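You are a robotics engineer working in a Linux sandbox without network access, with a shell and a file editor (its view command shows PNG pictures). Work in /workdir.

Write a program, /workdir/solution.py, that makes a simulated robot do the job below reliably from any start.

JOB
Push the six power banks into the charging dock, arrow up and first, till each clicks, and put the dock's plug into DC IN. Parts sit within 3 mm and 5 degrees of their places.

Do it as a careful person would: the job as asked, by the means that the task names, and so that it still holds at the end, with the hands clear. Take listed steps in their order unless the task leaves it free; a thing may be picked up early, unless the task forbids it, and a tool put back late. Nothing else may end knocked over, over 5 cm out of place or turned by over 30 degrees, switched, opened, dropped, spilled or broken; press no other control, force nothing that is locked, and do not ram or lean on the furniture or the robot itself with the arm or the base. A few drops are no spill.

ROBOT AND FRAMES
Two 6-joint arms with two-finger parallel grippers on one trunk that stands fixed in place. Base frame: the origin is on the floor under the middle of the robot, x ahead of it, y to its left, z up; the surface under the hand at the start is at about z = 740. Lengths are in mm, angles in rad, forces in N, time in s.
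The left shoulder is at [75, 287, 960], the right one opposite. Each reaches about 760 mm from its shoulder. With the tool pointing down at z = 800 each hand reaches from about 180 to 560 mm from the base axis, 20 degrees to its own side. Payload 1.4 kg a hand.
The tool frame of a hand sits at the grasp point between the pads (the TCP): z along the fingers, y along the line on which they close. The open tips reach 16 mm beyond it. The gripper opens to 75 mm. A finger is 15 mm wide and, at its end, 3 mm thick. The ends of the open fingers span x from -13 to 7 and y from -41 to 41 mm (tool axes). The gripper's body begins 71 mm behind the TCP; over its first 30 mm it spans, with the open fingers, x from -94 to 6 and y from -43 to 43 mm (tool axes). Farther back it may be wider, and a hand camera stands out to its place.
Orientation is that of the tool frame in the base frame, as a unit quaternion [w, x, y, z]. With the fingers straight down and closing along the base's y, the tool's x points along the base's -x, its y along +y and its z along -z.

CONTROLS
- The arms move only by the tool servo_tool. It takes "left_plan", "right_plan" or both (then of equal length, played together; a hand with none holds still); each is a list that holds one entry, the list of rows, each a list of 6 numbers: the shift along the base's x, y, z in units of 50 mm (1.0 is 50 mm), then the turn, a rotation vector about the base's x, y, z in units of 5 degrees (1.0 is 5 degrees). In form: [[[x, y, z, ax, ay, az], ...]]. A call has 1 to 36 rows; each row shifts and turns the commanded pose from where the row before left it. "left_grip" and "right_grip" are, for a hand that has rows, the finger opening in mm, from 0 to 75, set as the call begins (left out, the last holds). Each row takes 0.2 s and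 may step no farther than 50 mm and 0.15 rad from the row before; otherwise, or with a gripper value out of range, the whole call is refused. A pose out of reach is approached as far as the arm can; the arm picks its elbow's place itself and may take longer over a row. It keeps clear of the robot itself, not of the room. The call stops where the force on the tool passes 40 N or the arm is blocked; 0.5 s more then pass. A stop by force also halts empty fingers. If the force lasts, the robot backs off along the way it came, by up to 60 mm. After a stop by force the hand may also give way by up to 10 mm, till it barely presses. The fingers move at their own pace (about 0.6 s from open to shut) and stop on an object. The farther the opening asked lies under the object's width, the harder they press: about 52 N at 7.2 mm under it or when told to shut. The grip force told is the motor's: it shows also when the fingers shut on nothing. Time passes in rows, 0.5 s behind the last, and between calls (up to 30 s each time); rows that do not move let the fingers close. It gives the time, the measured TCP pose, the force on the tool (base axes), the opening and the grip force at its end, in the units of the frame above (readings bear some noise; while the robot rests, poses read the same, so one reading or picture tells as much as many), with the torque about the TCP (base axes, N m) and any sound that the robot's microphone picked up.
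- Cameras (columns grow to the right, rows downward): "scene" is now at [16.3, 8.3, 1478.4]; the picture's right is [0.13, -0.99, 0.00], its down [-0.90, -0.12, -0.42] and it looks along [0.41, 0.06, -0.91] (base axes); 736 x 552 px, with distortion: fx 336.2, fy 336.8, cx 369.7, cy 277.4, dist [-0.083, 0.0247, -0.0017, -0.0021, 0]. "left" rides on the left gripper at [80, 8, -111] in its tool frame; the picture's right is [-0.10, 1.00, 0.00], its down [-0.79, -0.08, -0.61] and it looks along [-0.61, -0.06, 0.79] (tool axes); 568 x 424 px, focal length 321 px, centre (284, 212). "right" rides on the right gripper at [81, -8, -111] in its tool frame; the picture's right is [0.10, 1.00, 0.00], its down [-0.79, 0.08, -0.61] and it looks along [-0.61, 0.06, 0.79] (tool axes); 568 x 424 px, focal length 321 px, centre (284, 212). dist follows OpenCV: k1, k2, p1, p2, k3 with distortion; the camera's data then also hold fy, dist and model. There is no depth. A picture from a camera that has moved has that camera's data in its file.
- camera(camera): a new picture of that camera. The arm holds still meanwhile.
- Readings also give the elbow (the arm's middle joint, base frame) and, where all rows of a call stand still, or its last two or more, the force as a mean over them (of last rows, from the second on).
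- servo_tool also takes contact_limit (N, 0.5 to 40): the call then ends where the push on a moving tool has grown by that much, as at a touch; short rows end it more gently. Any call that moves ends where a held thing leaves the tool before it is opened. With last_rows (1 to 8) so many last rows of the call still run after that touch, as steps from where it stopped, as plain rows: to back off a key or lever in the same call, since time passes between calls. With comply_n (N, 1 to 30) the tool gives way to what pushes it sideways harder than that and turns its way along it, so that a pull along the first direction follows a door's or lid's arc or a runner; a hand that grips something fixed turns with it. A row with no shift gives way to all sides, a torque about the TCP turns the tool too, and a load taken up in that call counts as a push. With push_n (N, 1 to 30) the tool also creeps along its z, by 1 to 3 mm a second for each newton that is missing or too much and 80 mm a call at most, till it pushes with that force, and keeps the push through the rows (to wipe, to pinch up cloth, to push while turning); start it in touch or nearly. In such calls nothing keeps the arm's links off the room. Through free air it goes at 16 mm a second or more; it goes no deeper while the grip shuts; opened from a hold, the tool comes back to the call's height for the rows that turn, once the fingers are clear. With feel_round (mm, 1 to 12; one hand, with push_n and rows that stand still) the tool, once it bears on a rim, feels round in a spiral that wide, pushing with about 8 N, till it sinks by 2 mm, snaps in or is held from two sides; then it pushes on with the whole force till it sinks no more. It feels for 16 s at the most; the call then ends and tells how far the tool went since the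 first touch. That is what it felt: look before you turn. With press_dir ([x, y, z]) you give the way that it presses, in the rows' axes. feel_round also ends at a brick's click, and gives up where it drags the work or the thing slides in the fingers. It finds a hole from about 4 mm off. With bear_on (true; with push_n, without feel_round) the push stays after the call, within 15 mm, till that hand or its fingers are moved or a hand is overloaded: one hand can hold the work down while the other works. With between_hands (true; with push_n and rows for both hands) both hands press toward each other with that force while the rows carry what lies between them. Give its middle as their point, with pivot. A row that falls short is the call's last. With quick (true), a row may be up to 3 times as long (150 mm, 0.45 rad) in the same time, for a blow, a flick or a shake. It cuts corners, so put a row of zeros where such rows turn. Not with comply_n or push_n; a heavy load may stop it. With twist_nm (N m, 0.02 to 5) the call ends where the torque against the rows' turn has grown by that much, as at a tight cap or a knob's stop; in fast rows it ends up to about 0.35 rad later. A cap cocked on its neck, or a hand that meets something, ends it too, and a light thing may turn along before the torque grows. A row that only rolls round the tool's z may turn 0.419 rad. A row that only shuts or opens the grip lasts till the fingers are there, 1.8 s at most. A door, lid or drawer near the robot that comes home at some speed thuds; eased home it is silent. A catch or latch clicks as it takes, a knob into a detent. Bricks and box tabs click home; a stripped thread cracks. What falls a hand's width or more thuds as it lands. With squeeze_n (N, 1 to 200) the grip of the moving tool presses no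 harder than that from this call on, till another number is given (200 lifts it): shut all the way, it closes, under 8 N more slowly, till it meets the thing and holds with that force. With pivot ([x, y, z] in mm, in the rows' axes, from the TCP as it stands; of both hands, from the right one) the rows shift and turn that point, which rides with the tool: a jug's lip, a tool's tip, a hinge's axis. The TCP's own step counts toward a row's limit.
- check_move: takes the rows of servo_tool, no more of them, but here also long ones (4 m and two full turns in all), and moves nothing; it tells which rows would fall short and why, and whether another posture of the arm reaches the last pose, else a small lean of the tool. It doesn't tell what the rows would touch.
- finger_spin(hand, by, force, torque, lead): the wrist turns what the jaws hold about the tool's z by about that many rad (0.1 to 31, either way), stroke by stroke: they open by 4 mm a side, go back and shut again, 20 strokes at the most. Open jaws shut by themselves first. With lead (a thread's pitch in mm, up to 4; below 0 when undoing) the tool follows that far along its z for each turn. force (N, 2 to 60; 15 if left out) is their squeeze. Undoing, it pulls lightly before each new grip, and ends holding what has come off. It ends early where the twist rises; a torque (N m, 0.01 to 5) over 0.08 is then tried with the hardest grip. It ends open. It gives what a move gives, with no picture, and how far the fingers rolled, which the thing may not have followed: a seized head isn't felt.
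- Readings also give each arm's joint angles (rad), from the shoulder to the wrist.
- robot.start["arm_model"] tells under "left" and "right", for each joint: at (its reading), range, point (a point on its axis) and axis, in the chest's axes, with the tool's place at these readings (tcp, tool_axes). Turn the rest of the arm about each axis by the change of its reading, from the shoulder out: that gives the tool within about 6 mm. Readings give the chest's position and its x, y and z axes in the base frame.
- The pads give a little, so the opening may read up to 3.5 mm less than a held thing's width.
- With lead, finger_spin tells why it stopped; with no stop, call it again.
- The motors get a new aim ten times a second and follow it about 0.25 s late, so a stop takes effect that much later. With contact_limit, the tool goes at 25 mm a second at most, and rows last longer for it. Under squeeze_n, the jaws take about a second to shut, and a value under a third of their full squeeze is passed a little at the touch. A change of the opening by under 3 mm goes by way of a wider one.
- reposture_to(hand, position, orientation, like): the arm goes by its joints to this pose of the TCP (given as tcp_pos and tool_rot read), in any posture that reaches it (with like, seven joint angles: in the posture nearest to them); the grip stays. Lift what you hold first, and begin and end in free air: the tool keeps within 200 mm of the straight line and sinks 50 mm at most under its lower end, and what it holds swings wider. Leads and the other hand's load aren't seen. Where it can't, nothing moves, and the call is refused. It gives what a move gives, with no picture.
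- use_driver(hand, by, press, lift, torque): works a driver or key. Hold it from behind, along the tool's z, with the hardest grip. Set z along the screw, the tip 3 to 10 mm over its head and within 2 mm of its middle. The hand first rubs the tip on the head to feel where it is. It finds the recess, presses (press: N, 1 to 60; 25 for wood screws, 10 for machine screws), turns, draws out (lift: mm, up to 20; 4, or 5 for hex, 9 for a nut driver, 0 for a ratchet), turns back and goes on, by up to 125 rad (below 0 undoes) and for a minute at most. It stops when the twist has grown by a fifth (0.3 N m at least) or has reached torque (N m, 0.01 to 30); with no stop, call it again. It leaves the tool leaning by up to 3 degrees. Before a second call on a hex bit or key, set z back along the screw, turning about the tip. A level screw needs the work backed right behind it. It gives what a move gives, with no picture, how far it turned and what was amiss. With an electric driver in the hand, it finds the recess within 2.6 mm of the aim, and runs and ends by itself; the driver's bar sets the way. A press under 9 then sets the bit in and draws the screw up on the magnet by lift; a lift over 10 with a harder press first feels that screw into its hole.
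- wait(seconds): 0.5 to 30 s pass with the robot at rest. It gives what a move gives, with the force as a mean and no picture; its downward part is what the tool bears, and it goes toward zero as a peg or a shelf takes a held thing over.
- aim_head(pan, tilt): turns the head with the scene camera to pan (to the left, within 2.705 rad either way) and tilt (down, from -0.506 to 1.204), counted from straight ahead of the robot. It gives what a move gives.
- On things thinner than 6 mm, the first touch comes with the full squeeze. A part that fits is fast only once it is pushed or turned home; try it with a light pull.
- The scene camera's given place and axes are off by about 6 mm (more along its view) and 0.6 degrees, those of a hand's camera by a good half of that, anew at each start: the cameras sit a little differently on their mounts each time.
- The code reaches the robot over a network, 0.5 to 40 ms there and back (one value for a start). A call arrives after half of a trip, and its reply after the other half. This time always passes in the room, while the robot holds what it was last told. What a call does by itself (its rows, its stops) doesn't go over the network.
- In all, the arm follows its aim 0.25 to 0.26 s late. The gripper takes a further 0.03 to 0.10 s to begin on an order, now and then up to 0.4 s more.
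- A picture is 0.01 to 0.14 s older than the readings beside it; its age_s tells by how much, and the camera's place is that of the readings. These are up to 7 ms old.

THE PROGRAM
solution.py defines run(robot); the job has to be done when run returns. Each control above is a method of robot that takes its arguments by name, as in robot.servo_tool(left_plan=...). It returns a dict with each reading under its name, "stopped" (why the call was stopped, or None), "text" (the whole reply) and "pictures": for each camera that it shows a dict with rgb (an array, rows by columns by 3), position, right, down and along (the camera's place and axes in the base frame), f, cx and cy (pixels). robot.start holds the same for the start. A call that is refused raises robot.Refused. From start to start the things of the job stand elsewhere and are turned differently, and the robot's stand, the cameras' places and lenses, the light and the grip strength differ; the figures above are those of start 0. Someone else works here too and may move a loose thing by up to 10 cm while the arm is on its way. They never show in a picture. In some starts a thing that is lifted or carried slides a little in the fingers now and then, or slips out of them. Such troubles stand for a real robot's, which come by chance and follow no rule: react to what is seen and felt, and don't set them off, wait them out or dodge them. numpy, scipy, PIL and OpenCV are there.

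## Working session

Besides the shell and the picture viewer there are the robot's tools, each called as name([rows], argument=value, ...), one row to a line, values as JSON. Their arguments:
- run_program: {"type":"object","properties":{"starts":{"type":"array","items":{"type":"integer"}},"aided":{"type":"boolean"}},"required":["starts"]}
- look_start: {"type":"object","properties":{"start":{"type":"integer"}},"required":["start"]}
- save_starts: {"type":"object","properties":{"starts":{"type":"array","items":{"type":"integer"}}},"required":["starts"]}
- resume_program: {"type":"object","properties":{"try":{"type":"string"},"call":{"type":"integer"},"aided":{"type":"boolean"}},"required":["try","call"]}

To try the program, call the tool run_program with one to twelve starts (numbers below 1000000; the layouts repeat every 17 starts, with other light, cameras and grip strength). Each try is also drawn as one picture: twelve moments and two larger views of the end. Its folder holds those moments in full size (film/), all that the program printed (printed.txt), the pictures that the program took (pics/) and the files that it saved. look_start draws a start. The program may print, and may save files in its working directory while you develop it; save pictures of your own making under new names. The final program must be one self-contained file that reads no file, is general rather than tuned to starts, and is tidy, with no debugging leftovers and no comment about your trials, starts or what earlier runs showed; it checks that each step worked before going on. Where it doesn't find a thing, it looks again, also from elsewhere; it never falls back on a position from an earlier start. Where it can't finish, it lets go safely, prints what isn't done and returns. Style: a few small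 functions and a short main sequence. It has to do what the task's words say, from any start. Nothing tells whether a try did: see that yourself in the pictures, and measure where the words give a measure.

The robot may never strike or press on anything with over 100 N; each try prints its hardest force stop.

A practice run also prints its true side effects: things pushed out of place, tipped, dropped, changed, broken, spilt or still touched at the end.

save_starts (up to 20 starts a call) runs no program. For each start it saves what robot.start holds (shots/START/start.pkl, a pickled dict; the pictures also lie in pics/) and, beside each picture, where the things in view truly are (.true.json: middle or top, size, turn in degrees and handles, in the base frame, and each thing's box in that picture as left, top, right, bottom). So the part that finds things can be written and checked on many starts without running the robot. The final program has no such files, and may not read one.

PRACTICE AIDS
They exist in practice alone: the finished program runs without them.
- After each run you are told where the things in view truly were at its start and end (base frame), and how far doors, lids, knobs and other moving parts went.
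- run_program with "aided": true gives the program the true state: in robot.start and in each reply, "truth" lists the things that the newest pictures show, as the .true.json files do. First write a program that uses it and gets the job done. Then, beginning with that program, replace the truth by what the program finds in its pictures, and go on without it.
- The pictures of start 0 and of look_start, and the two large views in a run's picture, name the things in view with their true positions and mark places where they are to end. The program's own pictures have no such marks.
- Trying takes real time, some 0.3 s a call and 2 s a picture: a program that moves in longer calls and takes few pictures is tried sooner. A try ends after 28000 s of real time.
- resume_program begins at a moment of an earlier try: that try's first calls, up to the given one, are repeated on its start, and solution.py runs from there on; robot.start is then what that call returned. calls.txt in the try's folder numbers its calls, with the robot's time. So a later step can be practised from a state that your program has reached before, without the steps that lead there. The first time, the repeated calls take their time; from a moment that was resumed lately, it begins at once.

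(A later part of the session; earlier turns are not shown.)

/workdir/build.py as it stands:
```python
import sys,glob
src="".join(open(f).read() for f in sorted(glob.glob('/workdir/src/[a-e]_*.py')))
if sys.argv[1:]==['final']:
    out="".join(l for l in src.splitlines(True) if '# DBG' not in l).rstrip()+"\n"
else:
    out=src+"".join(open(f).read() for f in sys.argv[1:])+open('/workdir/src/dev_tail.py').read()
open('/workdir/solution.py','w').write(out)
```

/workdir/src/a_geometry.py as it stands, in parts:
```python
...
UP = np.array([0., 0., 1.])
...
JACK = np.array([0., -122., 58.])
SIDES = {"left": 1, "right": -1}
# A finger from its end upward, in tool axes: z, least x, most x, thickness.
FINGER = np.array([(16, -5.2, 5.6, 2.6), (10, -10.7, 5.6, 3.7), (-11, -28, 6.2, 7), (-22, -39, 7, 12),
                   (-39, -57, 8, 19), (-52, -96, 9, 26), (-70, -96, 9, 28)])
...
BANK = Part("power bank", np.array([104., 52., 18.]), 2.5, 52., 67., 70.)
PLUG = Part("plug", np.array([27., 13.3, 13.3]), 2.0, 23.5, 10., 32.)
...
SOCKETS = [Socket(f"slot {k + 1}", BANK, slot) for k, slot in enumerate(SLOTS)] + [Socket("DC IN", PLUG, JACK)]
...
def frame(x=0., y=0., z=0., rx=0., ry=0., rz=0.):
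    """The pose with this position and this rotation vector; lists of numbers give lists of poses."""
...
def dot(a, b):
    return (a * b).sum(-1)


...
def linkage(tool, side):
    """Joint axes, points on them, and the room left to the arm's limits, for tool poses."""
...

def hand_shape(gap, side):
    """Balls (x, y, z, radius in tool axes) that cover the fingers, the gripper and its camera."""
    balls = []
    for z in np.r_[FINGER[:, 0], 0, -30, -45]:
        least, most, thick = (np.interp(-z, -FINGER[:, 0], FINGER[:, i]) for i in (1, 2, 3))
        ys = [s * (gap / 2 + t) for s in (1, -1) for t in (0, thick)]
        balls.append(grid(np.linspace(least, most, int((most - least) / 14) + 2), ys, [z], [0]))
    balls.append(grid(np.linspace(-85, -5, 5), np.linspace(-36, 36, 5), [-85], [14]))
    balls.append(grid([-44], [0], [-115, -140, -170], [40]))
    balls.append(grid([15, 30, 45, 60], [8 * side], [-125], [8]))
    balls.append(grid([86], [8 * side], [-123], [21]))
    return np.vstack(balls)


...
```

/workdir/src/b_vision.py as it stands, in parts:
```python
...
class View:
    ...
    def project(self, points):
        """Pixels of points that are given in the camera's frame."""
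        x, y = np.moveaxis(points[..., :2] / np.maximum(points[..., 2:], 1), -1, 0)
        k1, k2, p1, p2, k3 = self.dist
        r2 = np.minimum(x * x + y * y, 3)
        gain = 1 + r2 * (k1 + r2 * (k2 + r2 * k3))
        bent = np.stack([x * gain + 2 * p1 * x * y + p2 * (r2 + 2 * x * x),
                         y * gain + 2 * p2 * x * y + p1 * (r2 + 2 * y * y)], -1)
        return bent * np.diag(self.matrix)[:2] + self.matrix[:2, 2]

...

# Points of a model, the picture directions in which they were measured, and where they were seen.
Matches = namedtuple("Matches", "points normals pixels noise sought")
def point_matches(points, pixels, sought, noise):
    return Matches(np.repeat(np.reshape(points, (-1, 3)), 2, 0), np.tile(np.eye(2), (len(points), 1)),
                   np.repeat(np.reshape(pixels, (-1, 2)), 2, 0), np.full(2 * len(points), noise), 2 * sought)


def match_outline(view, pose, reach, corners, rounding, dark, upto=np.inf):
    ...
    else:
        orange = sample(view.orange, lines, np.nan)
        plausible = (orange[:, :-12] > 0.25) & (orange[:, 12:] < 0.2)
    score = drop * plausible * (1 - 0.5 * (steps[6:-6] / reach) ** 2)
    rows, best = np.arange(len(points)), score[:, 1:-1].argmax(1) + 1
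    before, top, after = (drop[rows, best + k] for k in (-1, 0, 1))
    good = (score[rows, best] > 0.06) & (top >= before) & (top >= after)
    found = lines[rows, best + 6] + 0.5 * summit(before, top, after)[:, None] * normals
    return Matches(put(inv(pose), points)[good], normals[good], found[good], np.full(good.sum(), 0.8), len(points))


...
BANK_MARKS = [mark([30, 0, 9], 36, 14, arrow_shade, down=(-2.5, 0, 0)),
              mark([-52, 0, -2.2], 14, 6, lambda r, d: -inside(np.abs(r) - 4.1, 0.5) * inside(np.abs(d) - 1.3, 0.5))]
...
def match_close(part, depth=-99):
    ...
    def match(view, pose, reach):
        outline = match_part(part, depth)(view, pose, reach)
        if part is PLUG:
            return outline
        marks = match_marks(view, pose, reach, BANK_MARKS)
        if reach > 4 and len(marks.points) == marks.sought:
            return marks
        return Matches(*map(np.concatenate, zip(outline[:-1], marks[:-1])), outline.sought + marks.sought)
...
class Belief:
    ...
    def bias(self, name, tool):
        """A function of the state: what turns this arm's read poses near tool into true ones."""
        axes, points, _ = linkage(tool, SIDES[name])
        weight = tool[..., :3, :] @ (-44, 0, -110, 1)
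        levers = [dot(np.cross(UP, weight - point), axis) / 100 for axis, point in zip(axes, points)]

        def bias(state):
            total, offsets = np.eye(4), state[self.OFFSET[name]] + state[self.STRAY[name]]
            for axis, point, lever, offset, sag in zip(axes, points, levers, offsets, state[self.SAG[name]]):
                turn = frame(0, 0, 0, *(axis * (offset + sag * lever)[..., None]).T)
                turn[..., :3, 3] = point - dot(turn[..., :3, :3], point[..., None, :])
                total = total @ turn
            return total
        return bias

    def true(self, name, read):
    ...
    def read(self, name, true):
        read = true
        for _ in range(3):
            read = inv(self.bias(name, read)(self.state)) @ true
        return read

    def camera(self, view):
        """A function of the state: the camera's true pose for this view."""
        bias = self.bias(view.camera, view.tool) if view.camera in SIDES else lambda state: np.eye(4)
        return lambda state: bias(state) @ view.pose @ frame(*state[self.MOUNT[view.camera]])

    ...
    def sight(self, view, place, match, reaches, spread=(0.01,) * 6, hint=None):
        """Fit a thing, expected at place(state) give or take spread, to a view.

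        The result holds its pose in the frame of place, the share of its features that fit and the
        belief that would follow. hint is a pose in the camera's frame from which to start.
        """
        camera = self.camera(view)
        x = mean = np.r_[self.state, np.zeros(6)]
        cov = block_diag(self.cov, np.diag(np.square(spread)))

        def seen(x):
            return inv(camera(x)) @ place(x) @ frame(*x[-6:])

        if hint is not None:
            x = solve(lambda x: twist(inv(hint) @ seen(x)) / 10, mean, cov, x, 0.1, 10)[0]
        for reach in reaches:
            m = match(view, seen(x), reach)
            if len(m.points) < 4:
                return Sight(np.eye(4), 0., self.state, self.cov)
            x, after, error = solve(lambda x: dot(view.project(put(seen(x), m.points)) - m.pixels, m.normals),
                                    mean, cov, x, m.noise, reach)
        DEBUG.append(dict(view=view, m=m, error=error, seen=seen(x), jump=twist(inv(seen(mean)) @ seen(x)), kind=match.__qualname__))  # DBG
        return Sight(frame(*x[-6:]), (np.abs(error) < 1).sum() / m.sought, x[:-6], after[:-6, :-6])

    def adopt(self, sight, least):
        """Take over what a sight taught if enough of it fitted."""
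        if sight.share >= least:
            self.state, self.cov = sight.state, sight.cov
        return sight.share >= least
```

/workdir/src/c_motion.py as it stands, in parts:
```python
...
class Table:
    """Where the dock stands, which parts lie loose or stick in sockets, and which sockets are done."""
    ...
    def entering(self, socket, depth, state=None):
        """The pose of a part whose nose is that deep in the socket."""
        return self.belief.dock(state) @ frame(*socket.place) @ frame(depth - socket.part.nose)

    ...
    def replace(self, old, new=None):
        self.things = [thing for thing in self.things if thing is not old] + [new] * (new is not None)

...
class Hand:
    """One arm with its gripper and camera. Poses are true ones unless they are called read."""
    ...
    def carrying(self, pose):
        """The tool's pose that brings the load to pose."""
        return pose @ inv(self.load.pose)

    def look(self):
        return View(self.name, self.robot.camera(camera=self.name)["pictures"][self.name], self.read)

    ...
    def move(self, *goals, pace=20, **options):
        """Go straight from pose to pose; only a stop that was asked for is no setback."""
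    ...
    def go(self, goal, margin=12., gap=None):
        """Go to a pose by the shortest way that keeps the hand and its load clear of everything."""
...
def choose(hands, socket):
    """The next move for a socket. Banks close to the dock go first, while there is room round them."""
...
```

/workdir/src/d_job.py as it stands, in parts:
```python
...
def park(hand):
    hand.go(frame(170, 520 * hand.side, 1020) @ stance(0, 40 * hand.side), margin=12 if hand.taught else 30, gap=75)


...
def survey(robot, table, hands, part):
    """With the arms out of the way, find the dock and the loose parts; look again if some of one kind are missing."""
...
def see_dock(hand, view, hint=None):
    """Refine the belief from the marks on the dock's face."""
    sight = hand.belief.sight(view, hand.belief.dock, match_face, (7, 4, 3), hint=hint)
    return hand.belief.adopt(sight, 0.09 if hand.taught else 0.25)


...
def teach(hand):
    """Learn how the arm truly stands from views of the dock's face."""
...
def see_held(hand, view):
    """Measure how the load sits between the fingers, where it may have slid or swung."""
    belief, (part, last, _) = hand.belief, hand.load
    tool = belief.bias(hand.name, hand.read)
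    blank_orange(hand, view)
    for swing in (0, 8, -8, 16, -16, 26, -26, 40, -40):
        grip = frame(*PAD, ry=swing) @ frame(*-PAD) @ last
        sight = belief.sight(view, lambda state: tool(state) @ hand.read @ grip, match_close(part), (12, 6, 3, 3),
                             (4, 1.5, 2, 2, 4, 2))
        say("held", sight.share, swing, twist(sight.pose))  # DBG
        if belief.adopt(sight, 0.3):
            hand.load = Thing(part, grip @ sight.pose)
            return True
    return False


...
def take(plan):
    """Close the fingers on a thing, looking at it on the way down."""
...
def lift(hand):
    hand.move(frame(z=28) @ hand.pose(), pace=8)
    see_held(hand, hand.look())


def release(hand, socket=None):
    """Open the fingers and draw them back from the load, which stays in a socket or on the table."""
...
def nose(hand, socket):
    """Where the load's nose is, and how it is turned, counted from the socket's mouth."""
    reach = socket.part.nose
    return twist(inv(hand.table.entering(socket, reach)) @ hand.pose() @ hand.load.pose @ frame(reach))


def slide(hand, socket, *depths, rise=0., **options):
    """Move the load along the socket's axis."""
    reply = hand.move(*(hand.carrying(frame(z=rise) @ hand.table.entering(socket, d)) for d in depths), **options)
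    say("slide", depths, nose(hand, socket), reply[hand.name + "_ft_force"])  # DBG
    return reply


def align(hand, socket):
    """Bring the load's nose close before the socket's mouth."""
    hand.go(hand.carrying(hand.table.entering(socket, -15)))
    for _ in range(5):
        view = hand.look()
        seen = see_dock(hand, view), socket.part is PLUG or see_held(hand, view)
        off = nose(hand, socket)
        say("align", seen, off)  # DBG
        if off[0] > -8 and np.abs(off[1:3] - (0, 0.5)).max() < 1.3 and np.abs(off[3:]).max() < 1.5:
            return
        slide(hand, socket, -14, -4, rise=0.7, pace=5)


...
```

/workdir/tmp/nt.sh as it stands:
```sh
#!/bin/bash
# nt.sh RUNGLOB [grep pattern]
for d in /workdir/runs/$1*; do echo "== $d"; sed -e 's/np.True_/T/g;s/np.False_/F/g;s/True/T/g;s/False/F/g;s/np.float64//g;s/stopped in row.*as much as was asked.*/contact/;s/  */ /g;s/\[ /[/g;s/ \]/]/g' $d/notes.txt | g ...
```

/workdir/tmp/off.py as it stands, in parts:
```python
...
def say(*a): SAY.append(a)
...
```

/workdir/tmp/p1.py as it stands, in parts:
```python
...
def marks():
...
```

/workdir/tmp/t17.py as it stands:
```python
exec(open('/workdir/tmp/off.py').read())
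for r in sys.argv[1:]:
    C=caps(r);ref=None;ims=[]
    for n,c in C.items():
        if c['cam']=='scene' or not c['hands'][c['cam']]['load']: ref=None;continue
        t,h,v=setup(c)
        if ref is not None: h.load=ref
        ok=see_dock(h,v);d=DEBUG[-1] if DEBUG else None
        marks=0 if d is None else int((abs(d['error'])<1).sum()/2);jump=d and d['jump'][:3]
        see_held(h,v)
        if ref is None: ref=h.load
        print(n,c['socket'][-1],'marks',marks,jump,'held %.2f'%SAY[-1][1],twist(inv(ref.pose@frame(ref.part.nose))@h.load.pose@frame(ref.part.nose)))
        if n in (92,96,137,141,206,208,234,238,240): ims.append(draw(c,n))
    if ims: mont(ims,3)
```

```bash
cd /workdir && python - <<'E'
s=open('/workdir/src/b_vision.py').read()
s=s.replace("np.full(2 * len(points), noise), 2 * sought)","np.full(2 * len(points), noise),\n                   2 * sought / noise ** 2)")
s=s.replace("np.full(good.sum(), 0.8), len(points))","np.full(good.sum(), 0.8),\n                   len(points) / 0.8 ** 2)")
s=s.replace("len(marks.points) == marks.sought","len(marks.points) == 2 * len(BANK_MARKS)")
s=s.replace("(np.abs(error) < 1).sum() / m.sought","(np.abs(error) < 1) @ m.noise ** -2 / m.sought")
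s=s.replace('''# Points of a model, the picture directions in which they were measured, and where they were seen.''','''# Points of a model, the picture directions in which they were measured, where they were seen and how
# exactly, and the weight of all that was sought.''')
s=s.replace('''        levers = [dot(np.cross(UP, weight - point), axis) / 100 for axis, point in zip(axes, points)]

        def bias(state):
            total, offsets = np.eye(4), state[self.OFFSET[name]] + state[self.STRAY[name]]
            for axis, point, lever, offset, sag in zip(axes, points, levers, offsets, state[self.SAG[name]]):
                turn = frame(0, 0, 0, *(axis * (offset + sag * lever)[..., None]).T)
                turn[..., :3, 3] = point - dot(turn[..., :3, :3], point[..., None, :])
                total = total @ turn
            return total
        return bias
''','''        levers = torques(axes, points, weight, -UP / 100)

        def bias(state):
            offsets, sags = state[self.OFFSET[name]] + state[self.STRAY[name]], state[self.SAG[name]]
            return bent(axes, points, [offset + sag * lever for offset, sag, lever in zip(offsets, sags, levers)])
        return bias
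''')
s=s.replace('''        bent = np.stack([x * gain''','''        lens = np.stack([x * gain''').replace("return bent * np.diag","return lens * np.diag")
open('/workdir/src/b_vision.py','w').write(s)
s=open('/workdir/src/a_geometry.py').read()
s=s.replace('''def hand_shape(''','''def torques(axes, points, place, force):
    return [dot(np.cross(place - point, force), axis) for axis, point in zip(axes, points)]


def bent(axes, points, angles):
    """The motion of the tool when the joints turn by these angles."""
    total = np.eye(4)
    for axis, point, angle in zip(axes, points, angles):
        turn = frame(0, 0, 0, *(axis * angle[..., None]).T)
        turn[..., :3, 3] = point - dot(turn[..., :3, :3], point[..., None, :])
        total = total @ turn
    return total


def hand_shape(''')
s=s.replace('''SIDES = {"left": 1, "right": -1}
''','''SIDES = {"left": 1, "right": -1}
STIFFNESS = np.array([2000., 2000., 2000., 210., 240., 200.])  # N mm a degree, from shoulder to wrist
''')
open('/workdir/src/a_geometry.py','w').write(s)
s=open('/workdir/src/d_job.py').read()
s=s.replace("        if belief.adopt(sight, 0.3):\n            hand.load","        if belief.adopt(sight, 0.36):\n            hand.load")
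s=s.replace('''def align(hand, socket):''','''def press(hand, socket, force):
    """Go to the socket's full depth and bend the soft joints so that they push straight in, up to force."""
    seat = hand.table.entering(socket, socket.part.depth)
    tool = hand.carrying(seat)
    axes, points, _ = linkage(tool, hand.side)
    angles = torques(axes, points, seat[:3, 3], 1.6 * force * seat[:3, 0]) / STIFFNESS
    reply = hand.move(tool, bent(axes, points, angles) @ tool, pace=3, contact_limit=force)
    say("press", force, nose(hand, socket), reply[hand.name + "_ft_force"])  # DBG


def align(hand, socket):''')
open('/workdir/src/d_job.py','w').write(s)
E
python tmp/t17.py 012_start6 | awk '{for(i=1;i<=NF;i++) if($i=="held") printf "%s ",$(i+1)}'
cat > tmp/dev3.py <<'E'
def dev_run(robot):
    table = Table(); hands = [Hand(robot, n, table) for n in SIDES]
    survey(robot, table, hands, BANK); hand = hands[1]; teach(hand); survey(robot, table, hands, PLUG)
    socket = SOCKETS[6]; plan = choose([hand], socket); take(plan); lift(hand)
    def at(x, y=0, z=0): return hand.carrying(table.entering(socket, x) @ frame(0, y, z))
    hand.go(at(-15, -2, -11)); see_dock(hand, hand.look()); say('low', nose(hand, socket))
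    for name, start in (('A', (-16, 0, 0)), ('B', (-32, 0, 0)), ('C', (-20, 6, 0)), ('D', (-20, -6, 0)), ('E', (-20, 6, 5)), ('F', (-20, 6, -5))):
        out = []
        for k in range(5):
            hand.move(at(*start), at(-6), pace=5); out.append(nose(hand, socket)[:3])
        hand.move(at(-2), pace=2); out.append(nose(hand, socket)[:3])
        say(name, np.round(out, 1).tolist())
    for attempt in range(4):
        for k in range(8):
            hand.move(at(-20, 6, 0), at(-3, 0, .5), pace=5)
            off = nose(hand, socket)
            if np.abs(off[1:3] - (0, .5)).max() < .9:
                see_dock(hand, hand.look()); off2 = nose(hand, socket); say('try', off[:3], off2[:3])
                if np.abs(off2[1:3] - (0, .5)).max() < .7: break
        slide(hand, socket, 6, rise=.5, pace=2, contact_limit=10)
        see_dock(hand, hand.look()); say(nose(hand, socket))
        if nose(hand, socket)[0] > 1.5 and nose(hand, socket)[2] > -2: break
    for force in (8, 14, 20):
        press(hand, socket, force)
        see_dock(hand, hand.look()); say(nose(hand, socket))
        if hand.clicked: break
    release(hand, socket); hand.look(); park(hand); robot.camera(camera='scene')
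E
python build.py tmp/dev3.py
```

```text
0.79 0.64 0.62 0.72 0.62 0.69 0.60 0.72 0.70 0.73 0.46 0.51 0.48 0.46 0.43 0.51 0.46 0.48 0.49 0.51 0.45 0.85 0.49 0.48 0.47 0.49 0.50 0.55 0.55 0.64 0.52 0.55 0.86 0.81 0.64 0.47 0.50 0.81 0.67 0.48 0.53 0.51 0.65 0.56 0.65 0.55 0.50 0.43 
```

run_program(starts=[6,10])

```text
start 6: the program ran to its end; ended at 194 s after 101 calls; force stops 0; side effects: none; picture: runs/013_start6/film.png
truly, at the start (base frame, mm): rental power bank middle [569.0, 288.0, 749.0], turned -101.0 degrees; rental power bank middle [534.0, 412.0, 749.0], turned -107.0 degrees; rental power bank middle [330.0, 241.0, 749.0], turned -55.0 degrees; rental power bank middle [382.0, 375.0, 749.0], turned -90.0 degrees; rental power bank middle [375.0, 95.0, 749.0], turned -24.0 degrees; rental power bank middle [392.0, -78.0, 749.0], turned -157.0 degrees; dock plug middle [466.0, -215.0, 747.0], turned -92.0 degrees
truly, at the end (base frame, mm): rental power bank middle [569.0, 288.0, 749.0], turned -101.0 degrees; rental power bank middle [534.0, 412.0, 749.0], turned -107.0 degrees; rental power bank middle [330.0, 241.0, 749.0], turned -55.0 degrees; rental power bank middle [382.0, 375.0, 749.0], turned -90.0 degrees; rental power bank middle [375.0, 95.0, 749.0], turned -24.0 degrees; rental power bank middle [392.0, -78.0, 749.0], turned -157.0 degrees; dock plug middle [491.0, -72.0, 799.0], turned -91.0 degrees

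start 10: the program ran to its end; ended at 157 s after 79 calls; force stops 0; side effects: none; picture: runs/013_start10/film.png
truly, at the start (base frame, mm): rental power bank middle [494.0, 261.0, 749.0], turned -98.0 degrees; rental power bank middle [587.0, 355.0, 749.0], turned -112.0 degrees; rental power bank middle [368.0, 166.0, 749.0], turned -63.0 degrees; rental power bank middle [318.0, 325.0, 749.0], turned -81.0 degrees; rental power bank middle [382.0, -87.0, 749.0], turned -18.0 degrees; rental power bank middle [275.0, -46.0, 749.0], turned -147.0 degrees; dock plug middle [462.0, -261.0, 747.0], turned -93.0 degrees; dock cord middle [475.0, -352.0, 743.0]
truly, at the end (base frame, mm): rental power bank middle [494.0, 261.0, 749.0], turned -98.0 degrees; rental power bank middle [587.0, 355.0, 749.0], turned -112.0 degrees; rental power bank middle [368.0, 166.0, 749.0], turned -63.0 degrees; rental power bank middle [318.0, 325.0, 749.0], turned -81.0 degrees; rental power bank middle [382.0, -87.0, 749.0], turned -18.0 degrees; rental power bank middle [275.0, -46.0, 749.0], turned -147.0 degrees; dock plug middle [433.0, -115.0, 749.0], turned -69.0 degrees
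```

```bash
cd /workdir && tmp/nt.sh 013 '.' 200 | grep -v survey
```

```text
== /workdir/runs/013_start10
[13] lying 0.86 [-3.7 -3.39 0.03 -0. 0. 1.8]
[15] lying 0.81 [-1.27 0.18 -0.05 0.01 -0. -0.1]
[17] down [-0.73 1.87 1.61 -0.09 0.31 0.15]
[18] gap 12.80
[20] held 0.70 0 [3.12 0.27 0.17 -0.68 -1.71 1.55]
[22] low [-10.99 -2.91 -9.98 0.73 -0.09 0.35]
[28] A [[-5.1, 1.6, 2.0], [-6.3, 0.3, -1.1], [-7.1, -1.0, 0.6], [-5.1, 0.2, -1.0], [-5.7, -0.6, 0.8], [-2.9, 0.8, -0.3]]
[34] B [[-6.2, 1.3, 1.2], [-5.5, 0.1, -0.1], [-6.5, -1.1, -0.4], [-3.6, 0.8, 0.2], [-6.3, 0.4, 1.6], [-3.7, -0.7, -1.4]]
[40] C [[-5.4, -1.0, 0.7], [-7.9, 1.1, -2.8], [-4.3, -0.4, 2.0], [-6.7, -0.9, -1.1], [-4.4, 0.1, 0.2], [-0.9, 0.0, 0.9]]
[46] D [[-7.4, 0.4, -0.4], [-5.9, 1.4, 0.7], [-6.0, -1.1, 0.3], [-5.0, -1.1, -0.0], [-6.4, 2.3, -0.1], [-3.0, -2.3, 0.3]]
[52] E [[-5.8, 1.4, -0.3], [-5.3, -0.6, 0.9], [-5.6, -1.2, 0.1], [-5.9, -1.2, -0.4], [-5.9, 1.2, -0.9], [-2.1, 0.8, 1.2]]
[58] F [[-6.1, 1.0, -0.2], [-6.1, -1.7, -0.6], [-5.9, 1.1, 1.1], [-6.2, -0.8, -0.0], [-7.3, -0.4, -1.0], [-0.8, -0.3, 0.8]]
[61] try [-2.24 0.46 0.55] [-2.32 1.53 0.91]
[66] try [-3.27 -0.5 0.99] [-3.23 0.08 1.05]
[67] STOP contact
[67] slide (6,) [3.6 0.36 -0.08 -0.04 -0.17 0.05] [0.9, 1.0, 0.9]
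[68] [3.92 0.21 0.08 -0.06 -0.23 0.04]
[69] STOP contact
[69] press 8 [5.33 -0.17 -0.17 -0.08 -0.07 0.13] [0.5, 2.0, 1.7]
[70] [5.25 -0.31 -0.14 -0.13 -0.06 0.16]
[71] STOP contact
[71] press 14 [5.46 -0.65 0.31 0.98 1.13 -0.14] [0.6, 2.1, -1.2]
[72] [4.77 -0.04 0.03 1.06 1.27 -0.03]
[73] STOP contact
[73] press 20 [3.45 -0.35 2.17 1.47 1.51 0.19] [0.4, 0.7, -1.3]
[74] [3.26 -0.18 2.03 1.47 1.56 0.28]
== /workdir/runs/013_start6
[13] lying 0.79 [-2.48 -1.91 0.15 0. -0. 2.55]
[15] lying 0.79 [-0.61 -0.73 -0.17 -0.01 0.01 -0.36]
[17] down [-1.06 0.08 1.07 0. 0.02 -0.15]
[18] gap 12.90
[20] held 0.56 0 [-1.09 -0.28 -0.11 -0.73 -0.07 1.03]
[22] low [-14.4 -3.32 -7.71 -0.03 -0.07 -0.41]
[28] A [[-5.0, -0.2, -1.6], [-6.3, -1.0, -0.6], [-5.6, -0.1, -0.4], [-6.4, 1.4, 1.3], [-4.6, -0.0, -1.0], [-2.6, 0.8, 0.1]]
[34] B [[-5.9, -0.6, -0.1], [-8.0, 0.8, 0.6], [-5.7, -0.8, -0.3], [-5.4, 0.7, 1.6], [-6.7, -1.7, -1.6], [-2.3, 0.1, 0.1]]
[40] C [[-7.6, 1.7, -0.8], [-4.4, -0.5, 1.9], [-6.6, 0.8, -0.8], [-5.8, -1.1, 0.1], [-6.6, -0.2, 0.1], [-2.4, 0.4, 0.4]]
[46] D [[-7.4, 0.0, -0.3], [-3.8, 0.3, -0.2], [-5.7, 0.2, -0.9], [-7.9, 1.2, 0.1], [-4.2, -0.6, 0.3], [-1.6, -0.9, 0.8]]
[52] E [[-7.7, 0.9, -0.5], [-6.6, -1.6, -1.3], [-5.4, 1.5, 0.6], [-5.8, 0.6, -0.3], [-6.6, -1.6, 0.3], [-1.7, 0.1, 0.3]]
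[58] F [[-5.0, 1.4, 0.6], [-6.7, -0.8, 1.0], [-5.7, 1.1, -1.0], [-6.5, -0.0, -0.8], [-5.1, -0.7, 1.2], [-2.7, 0.5, 0.4]]
[60] try [-1.99 0.1 0.05] [-2.17 1.02 -0.26]
[62] try [-2.6 -0.02 0.42] [-2.51 0.06 0.53]
[63] STOP contact
[63] slide (6,) [-0.85 0.42 0.9 0.28 -0.32 0.05] [-1.1, -1.2, 2.9]
[64] [-0.7 -0.19 0.96 0.27 -0.31 -0.08]
[70] try [-2.92 0.44 0.58] [-3.46 0.98 0.47]
[74] STOP contact
[74] slide (6,) [-1.37 -0.43 1.05 0.25 -0.32 -0.21] [0.6, 1.3, 3.6]
[75] [-1.34 -0.17 0.95 0.25 -0.32 -0.13]
[77] try [-1.87 -0.35 1.12] [-1.86 -0.28 1.25]
[80] try [-2.26 -0.06 0.08] [-2.61 0.2 -0.49]
[83] try [-1.93 -0.21 0.16] [-1.74 -0.16 0.73]
[84] slide (6,) [0.96 -0.8 0.61 -0.31 0.73 0.08] [-7.7, -2.3, 6.5]
[85] [0.64 0.06 0.8 -0.27 0.75 0.26]
[88] try [-1.54 0.12 1.13] [-1.46 -0.3 0.95]
[89] STOP contact
[89] slide (6,) [1.16 -0.2 1.43 -0.16 0.64 0.76] [0.0, 0.9, 2.2]
[90] [1.12 -0.08 1.61 -0.17 0.63 0.81]
[91] STOP contact
[91] press 8 [1.19 -0.13 1.64 -0.38 0.89 0.71] [1.7, 1.3, 0.6]
[92] [1.25 0.01 1.62 -0.39 0.86 0.75]
[93] STOP contact
[93] press 14 [2.09 -0.28 1.1 -0.38 0.72 0.36] [1.1, 1.6, 1.2]
[94] [2.05 -0.3 0.81 -0.38 0.75 0.34]
[95] STOP contact
[95] press 20 [2.73 -0.28 2.26 2.91 2.28 0.36] [2.8, 2.8, -3.2]
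[96] [1.88 -0.2 1.76 2.84 2.43 0.48]
```

```bash
cd /workdir && ls && wc -l src/*.py && cat build.py && cat src/a_geometry.py
```

```text
build.py
pics
runs
shots
solution.py
src
start0
tmp
  176 src/a_geometry.py
  375 src/b_vision.py
  255 src/c_motion.py
  340 src/d_job.py
   53 src/dev_tail.py
 1199 total
import sys,glob
src="".join(open(f).read() for f in sorted(glob.glob('/workdir/src/[a-e]_*.py')))
if sys.argv[1:]==['final']:
    out="".join(l for l in src.splitlines(True) if '# DBG' not in l).rstrip()+"\n"
else:
    out=src+"".join(open(f).read() for f in sys.argv[1:])+open('/workdir/src/dev_tail.py').read()
open('/workdir/solution.py','w').write(out)
"""Load six power banks into the charging dock and put the dock's plug into DC IN.

Lengths are in mm and angles in degrees. Poses are 4x4 matrices. The dock's frame has its origin at
the middle of its front foot, x into the slots and z up; a part's x points the way it goes in.
"""
import heapq
import itertools
from collections import namedtuple

import cv2
import numpy as np
from numpy.linalg import inv, norm
from scipy.linalg import block_diag
from scipy.ndimage import map_coordinates
from scipy.spatial.transform import Rotation

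# ---------------------------------------------------------------- shapes

SIGNS = np.array(list(itertools.product((-1, 1), repeat=3)))
UP = np.array([0., 0., 1.])
TABLE_Z = 740.
DOCK_SIZE = np.array([100., 290., 116.])
LABEL_SIZE = np.array([82., 272., 0.])
SLOTS = [np.array([0., y, z]) for z in (34., 82.) for y in (100., 22., -56.)]
JACK = np.array([0., -122., 58.])
SIDES = {"left": 1, "right": -1}
STIFFNESS = np.array([2000., 2000., 2000., 210., 240., 200.])  # N mm a degree, from shoulder to wrist
# A finger from its end upward, in tool axes: z, least x, most x, thickness.
FINGER = np.array([(16, -5.2, 5.6, 2.6), (10, -10.7, 5.6, 3.7), (-11, -28, 6.2, 7), (-22, -39, 7, 12),
                   (-39, -57, 8, 19), (-52, -96, 9, 26), (-70, -96, 9, 28)])

# nose: from the middle to the leading end; depth: how far that goes in; opening: of the fingers round it.
Part = namedtuple("Part", "name size rounding nose depth opening")
BANK = Part("power bank", np.array([104., 52., 18.]), 2.5, 52., 67., 70.)
PLUG = Part("plug", np.array([27., 13.3, 13.3]), 2.0, 23.5, 10., 32.)
Thing = namedtuple("Thing", "part pose socket", defaults=[None])
Socket = namedtuple("Socket", "name part place")
SOCKETS = [Socket(f"slot {k + 1}", BANK, slot) for k, slot in enumerate(SLOTS)] + [Socket("DC IN", PLUG, JACK)]


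class Setback(Exception):
    """A step did not work; the job may go on from a new look at the table."""


# ---------------------------------------------------------------- poses

def frame(x=0., y=0., z=0., rx=0., ry=0., rz=0.):
    """The pose with this position and this rotation vector; lists of numbers give lists of poses."""
    numbers = np.array(np.broadcast_arrays(x, y, z, rx, ry, rz), float).T
    pose = np.tile(np.eye(4), numbers.shape[:-1] + (1, 1))
    pose[..., :3, :3] = Rotation.from_rotvec(np.radians(numbers[..., 3:])).as_matrix()
    pose[..., :3, 3] = numbers[..., :3]
    return pose


def twist(pose):
    """The six numbers from which frame() makes this pose."""
    return np.concatenate([pose[..., :3, 3], Rotation.from_matrix(pose[..., :3, :3]).as_rotvec(degrees=True)], -1)


def put(pose, points):
    return np.asarray(points, float) @ np.swapaxes(pose[..., :3, :3], -1, -2) + (
        pose[:3, 3] if pose.ndim == 2 else pose[:, None, :3, 3])


def unit(vectors):
    return vectors / (norm(vectors, axis=-1, keepdims=True) + 1e-12)


def dot(a, b):
    return (a * b).sum(-1)


def heading(pose):
    return np.degrees(np.arctan2(pose[1, 0], pose[0, 0]))


def stance(tilt, yaw=0., roll=0.):
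    """The tool with its fingers down, leaning ahead by tilt."""
    return frame(rz=yaw) @ frame(rx=roll) @ frame(ry=-tilt) @ np.diag([-1., 1., -1., 1.])


def difference(a, b):
    """Shift and turn from pose a to pose b, in base axes."""
    return np.r_[b[:3, 3] - a[:3, 3], twist(b @ inv(a))[3:]]


def distance(a, b):
    step = difference(a, b)
    return norm(step[:3]) + 2.5 * norm(step[3:])


def between(a, b, shift, turn):
    """The poses after a on the straight way to b, at most so far apart."""
    step = difference(a, b)
    count = int(np.ceil(max(norm(step[:3]) / shift, norm(step[3:]) / turn, 1)))
    return frame(*a[:3, 3]) @ frame(*np.outer(step, np.arange(1, count + 1) / count)) @ frame(*-a[:3, 3]) @ a


def grid(*axes):
    return np.stack(np.meshgrid(*axes, indexing="ij"), -1).reshape(-1, len(axes)).astype(float)


# ---------------------------------------------------------------- the arm

def linkage(tool, side):
    """Joint axes, points on them, and the room left to the arm's limits, for tool poses."""
    x, z, tcp = tool[..., :3, 0], tool[..., :3, 2], tool[..., :3, 3]
    foot = np.array([60., 300. * side, 960.]) + 0 * tcp
    wrist = tcp - 166.3 * z - 44. * x
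    out = unit((wrist - foot) * [1, 1, 0])
    across = np.cross(UP, out)
    link = unit(z - dot(z, across)[..., None] * across)
    swivel = np.cross(link, across)
    shoulder, knuckle = foot + 20. * out, wrist - 74. * link
    upper, fore, span = 264., 252.2, norm(knuckle - shoulder, axis=-1)

    def pitch(v):
        return np.arctan2(v[..., 2], dot(v, out))

    rise = pitch(knuckle - shoulder) + np.arccos(np.clip(
        (upper ** 2 + span ** 2 - fore ** 2) / (2 * upper * span), -1, 1))
    elbow = shoulder + upper * (np.cos(rise)[..., None] * out + np.sin(rise)[..., None] * UP)
    bend = pitch(knuckle - elbow) - 0.24 - pitch(link)
    roll = np.arccos(np.clip(-dot(x, swivel), -1, 1))
    room = np.min([(upper + fore - span) / 1.5, (span - 120) / 1.5,
                   np.degrees(1.536 - np.abs(bend)), np.degrees(2.059 - roll)], axis=0)
    return [UP + 0 * out, across, across, across, swivel, z], [foot, shoulder, elbow, knuckle, wrist, wrist], room


def torques(axes, points, place, force):
    return [dot(np.cross(place - point, force), axis) for axis, point in zip(axes, points)]


def bent(axes, points, angles):
    """The motion of the tool when the joints turn by these angles."""
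    total = np.eye(4)
    for axis, point, angle in zip(axes, points, angles):
        turn = frame(0, 0, 0, *(axis * angle[..., None]).T)
        turn[..., :3, 3] = point - dot(turn[..., :3, :3], point[..., None, :])
        total = total @ turn
    return total


def hand_shape(gap, side):
    """Balls (x, y, z, radius in tool axes) that cover the fingers, the gripper and its camera."""
    balls = []
    for z in np.r_[FINGER[:, 0], 0, -30, -45]:
        least, most, thick = (np.interp(-z, -FINGER[:, 0], FINGER[:, i]) for i in (1, 2, 3))
        ys = [s * (gap / 2 + t) for s in (1, -1) for t in (0, thick)]
        balls.append(grid(np.linspace(least, most, int((most - least) / 14) + 2), ys, [z], [0]))
    balls.append(grid(np.linspace(-85, -5, 5), np.linspace(-36, 36, 5), [-85], [14]))
    balls.append(grid([-44], [0], [-115, -140, -170], [40]))
    balls.append(grid([15, 30, 45, 60], [8 * side], [-125], [8]))
    balls.append(grid([86], [8 * side], [-123], [21]))
    return np.vstack(balls)


def part_shape(part, grip):
    """Balls that cover a part which sits at grip in the tool's frame."""
    half = part.size / 2 - 4
    centres = grid(*(np.linspace(-h, h, int(h / 7) + 2) for h in half))
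    return np.c_[put(grip, centres), np.full(len(centres), 4.)]


def clearance(tools, balls, boxes):
    """For each tool pose, the least distance between balls that ride on it and boxes (pose, size)."""
    least = np.full(len(tools), np.inf)
    for pose, size in boxes:
        beyond = np.abs(put(inv(pose) @ tools, balls[:, :3])) - size / 2
        outside = np.maximum(beyond, 0)
        apart = np.sqrt(dot(outside, outside)) + np.minimum(beyond.max(-1), 0) - balls[:, 3]
        least = np.minimum(least, apart.min(-1))
    return least
```

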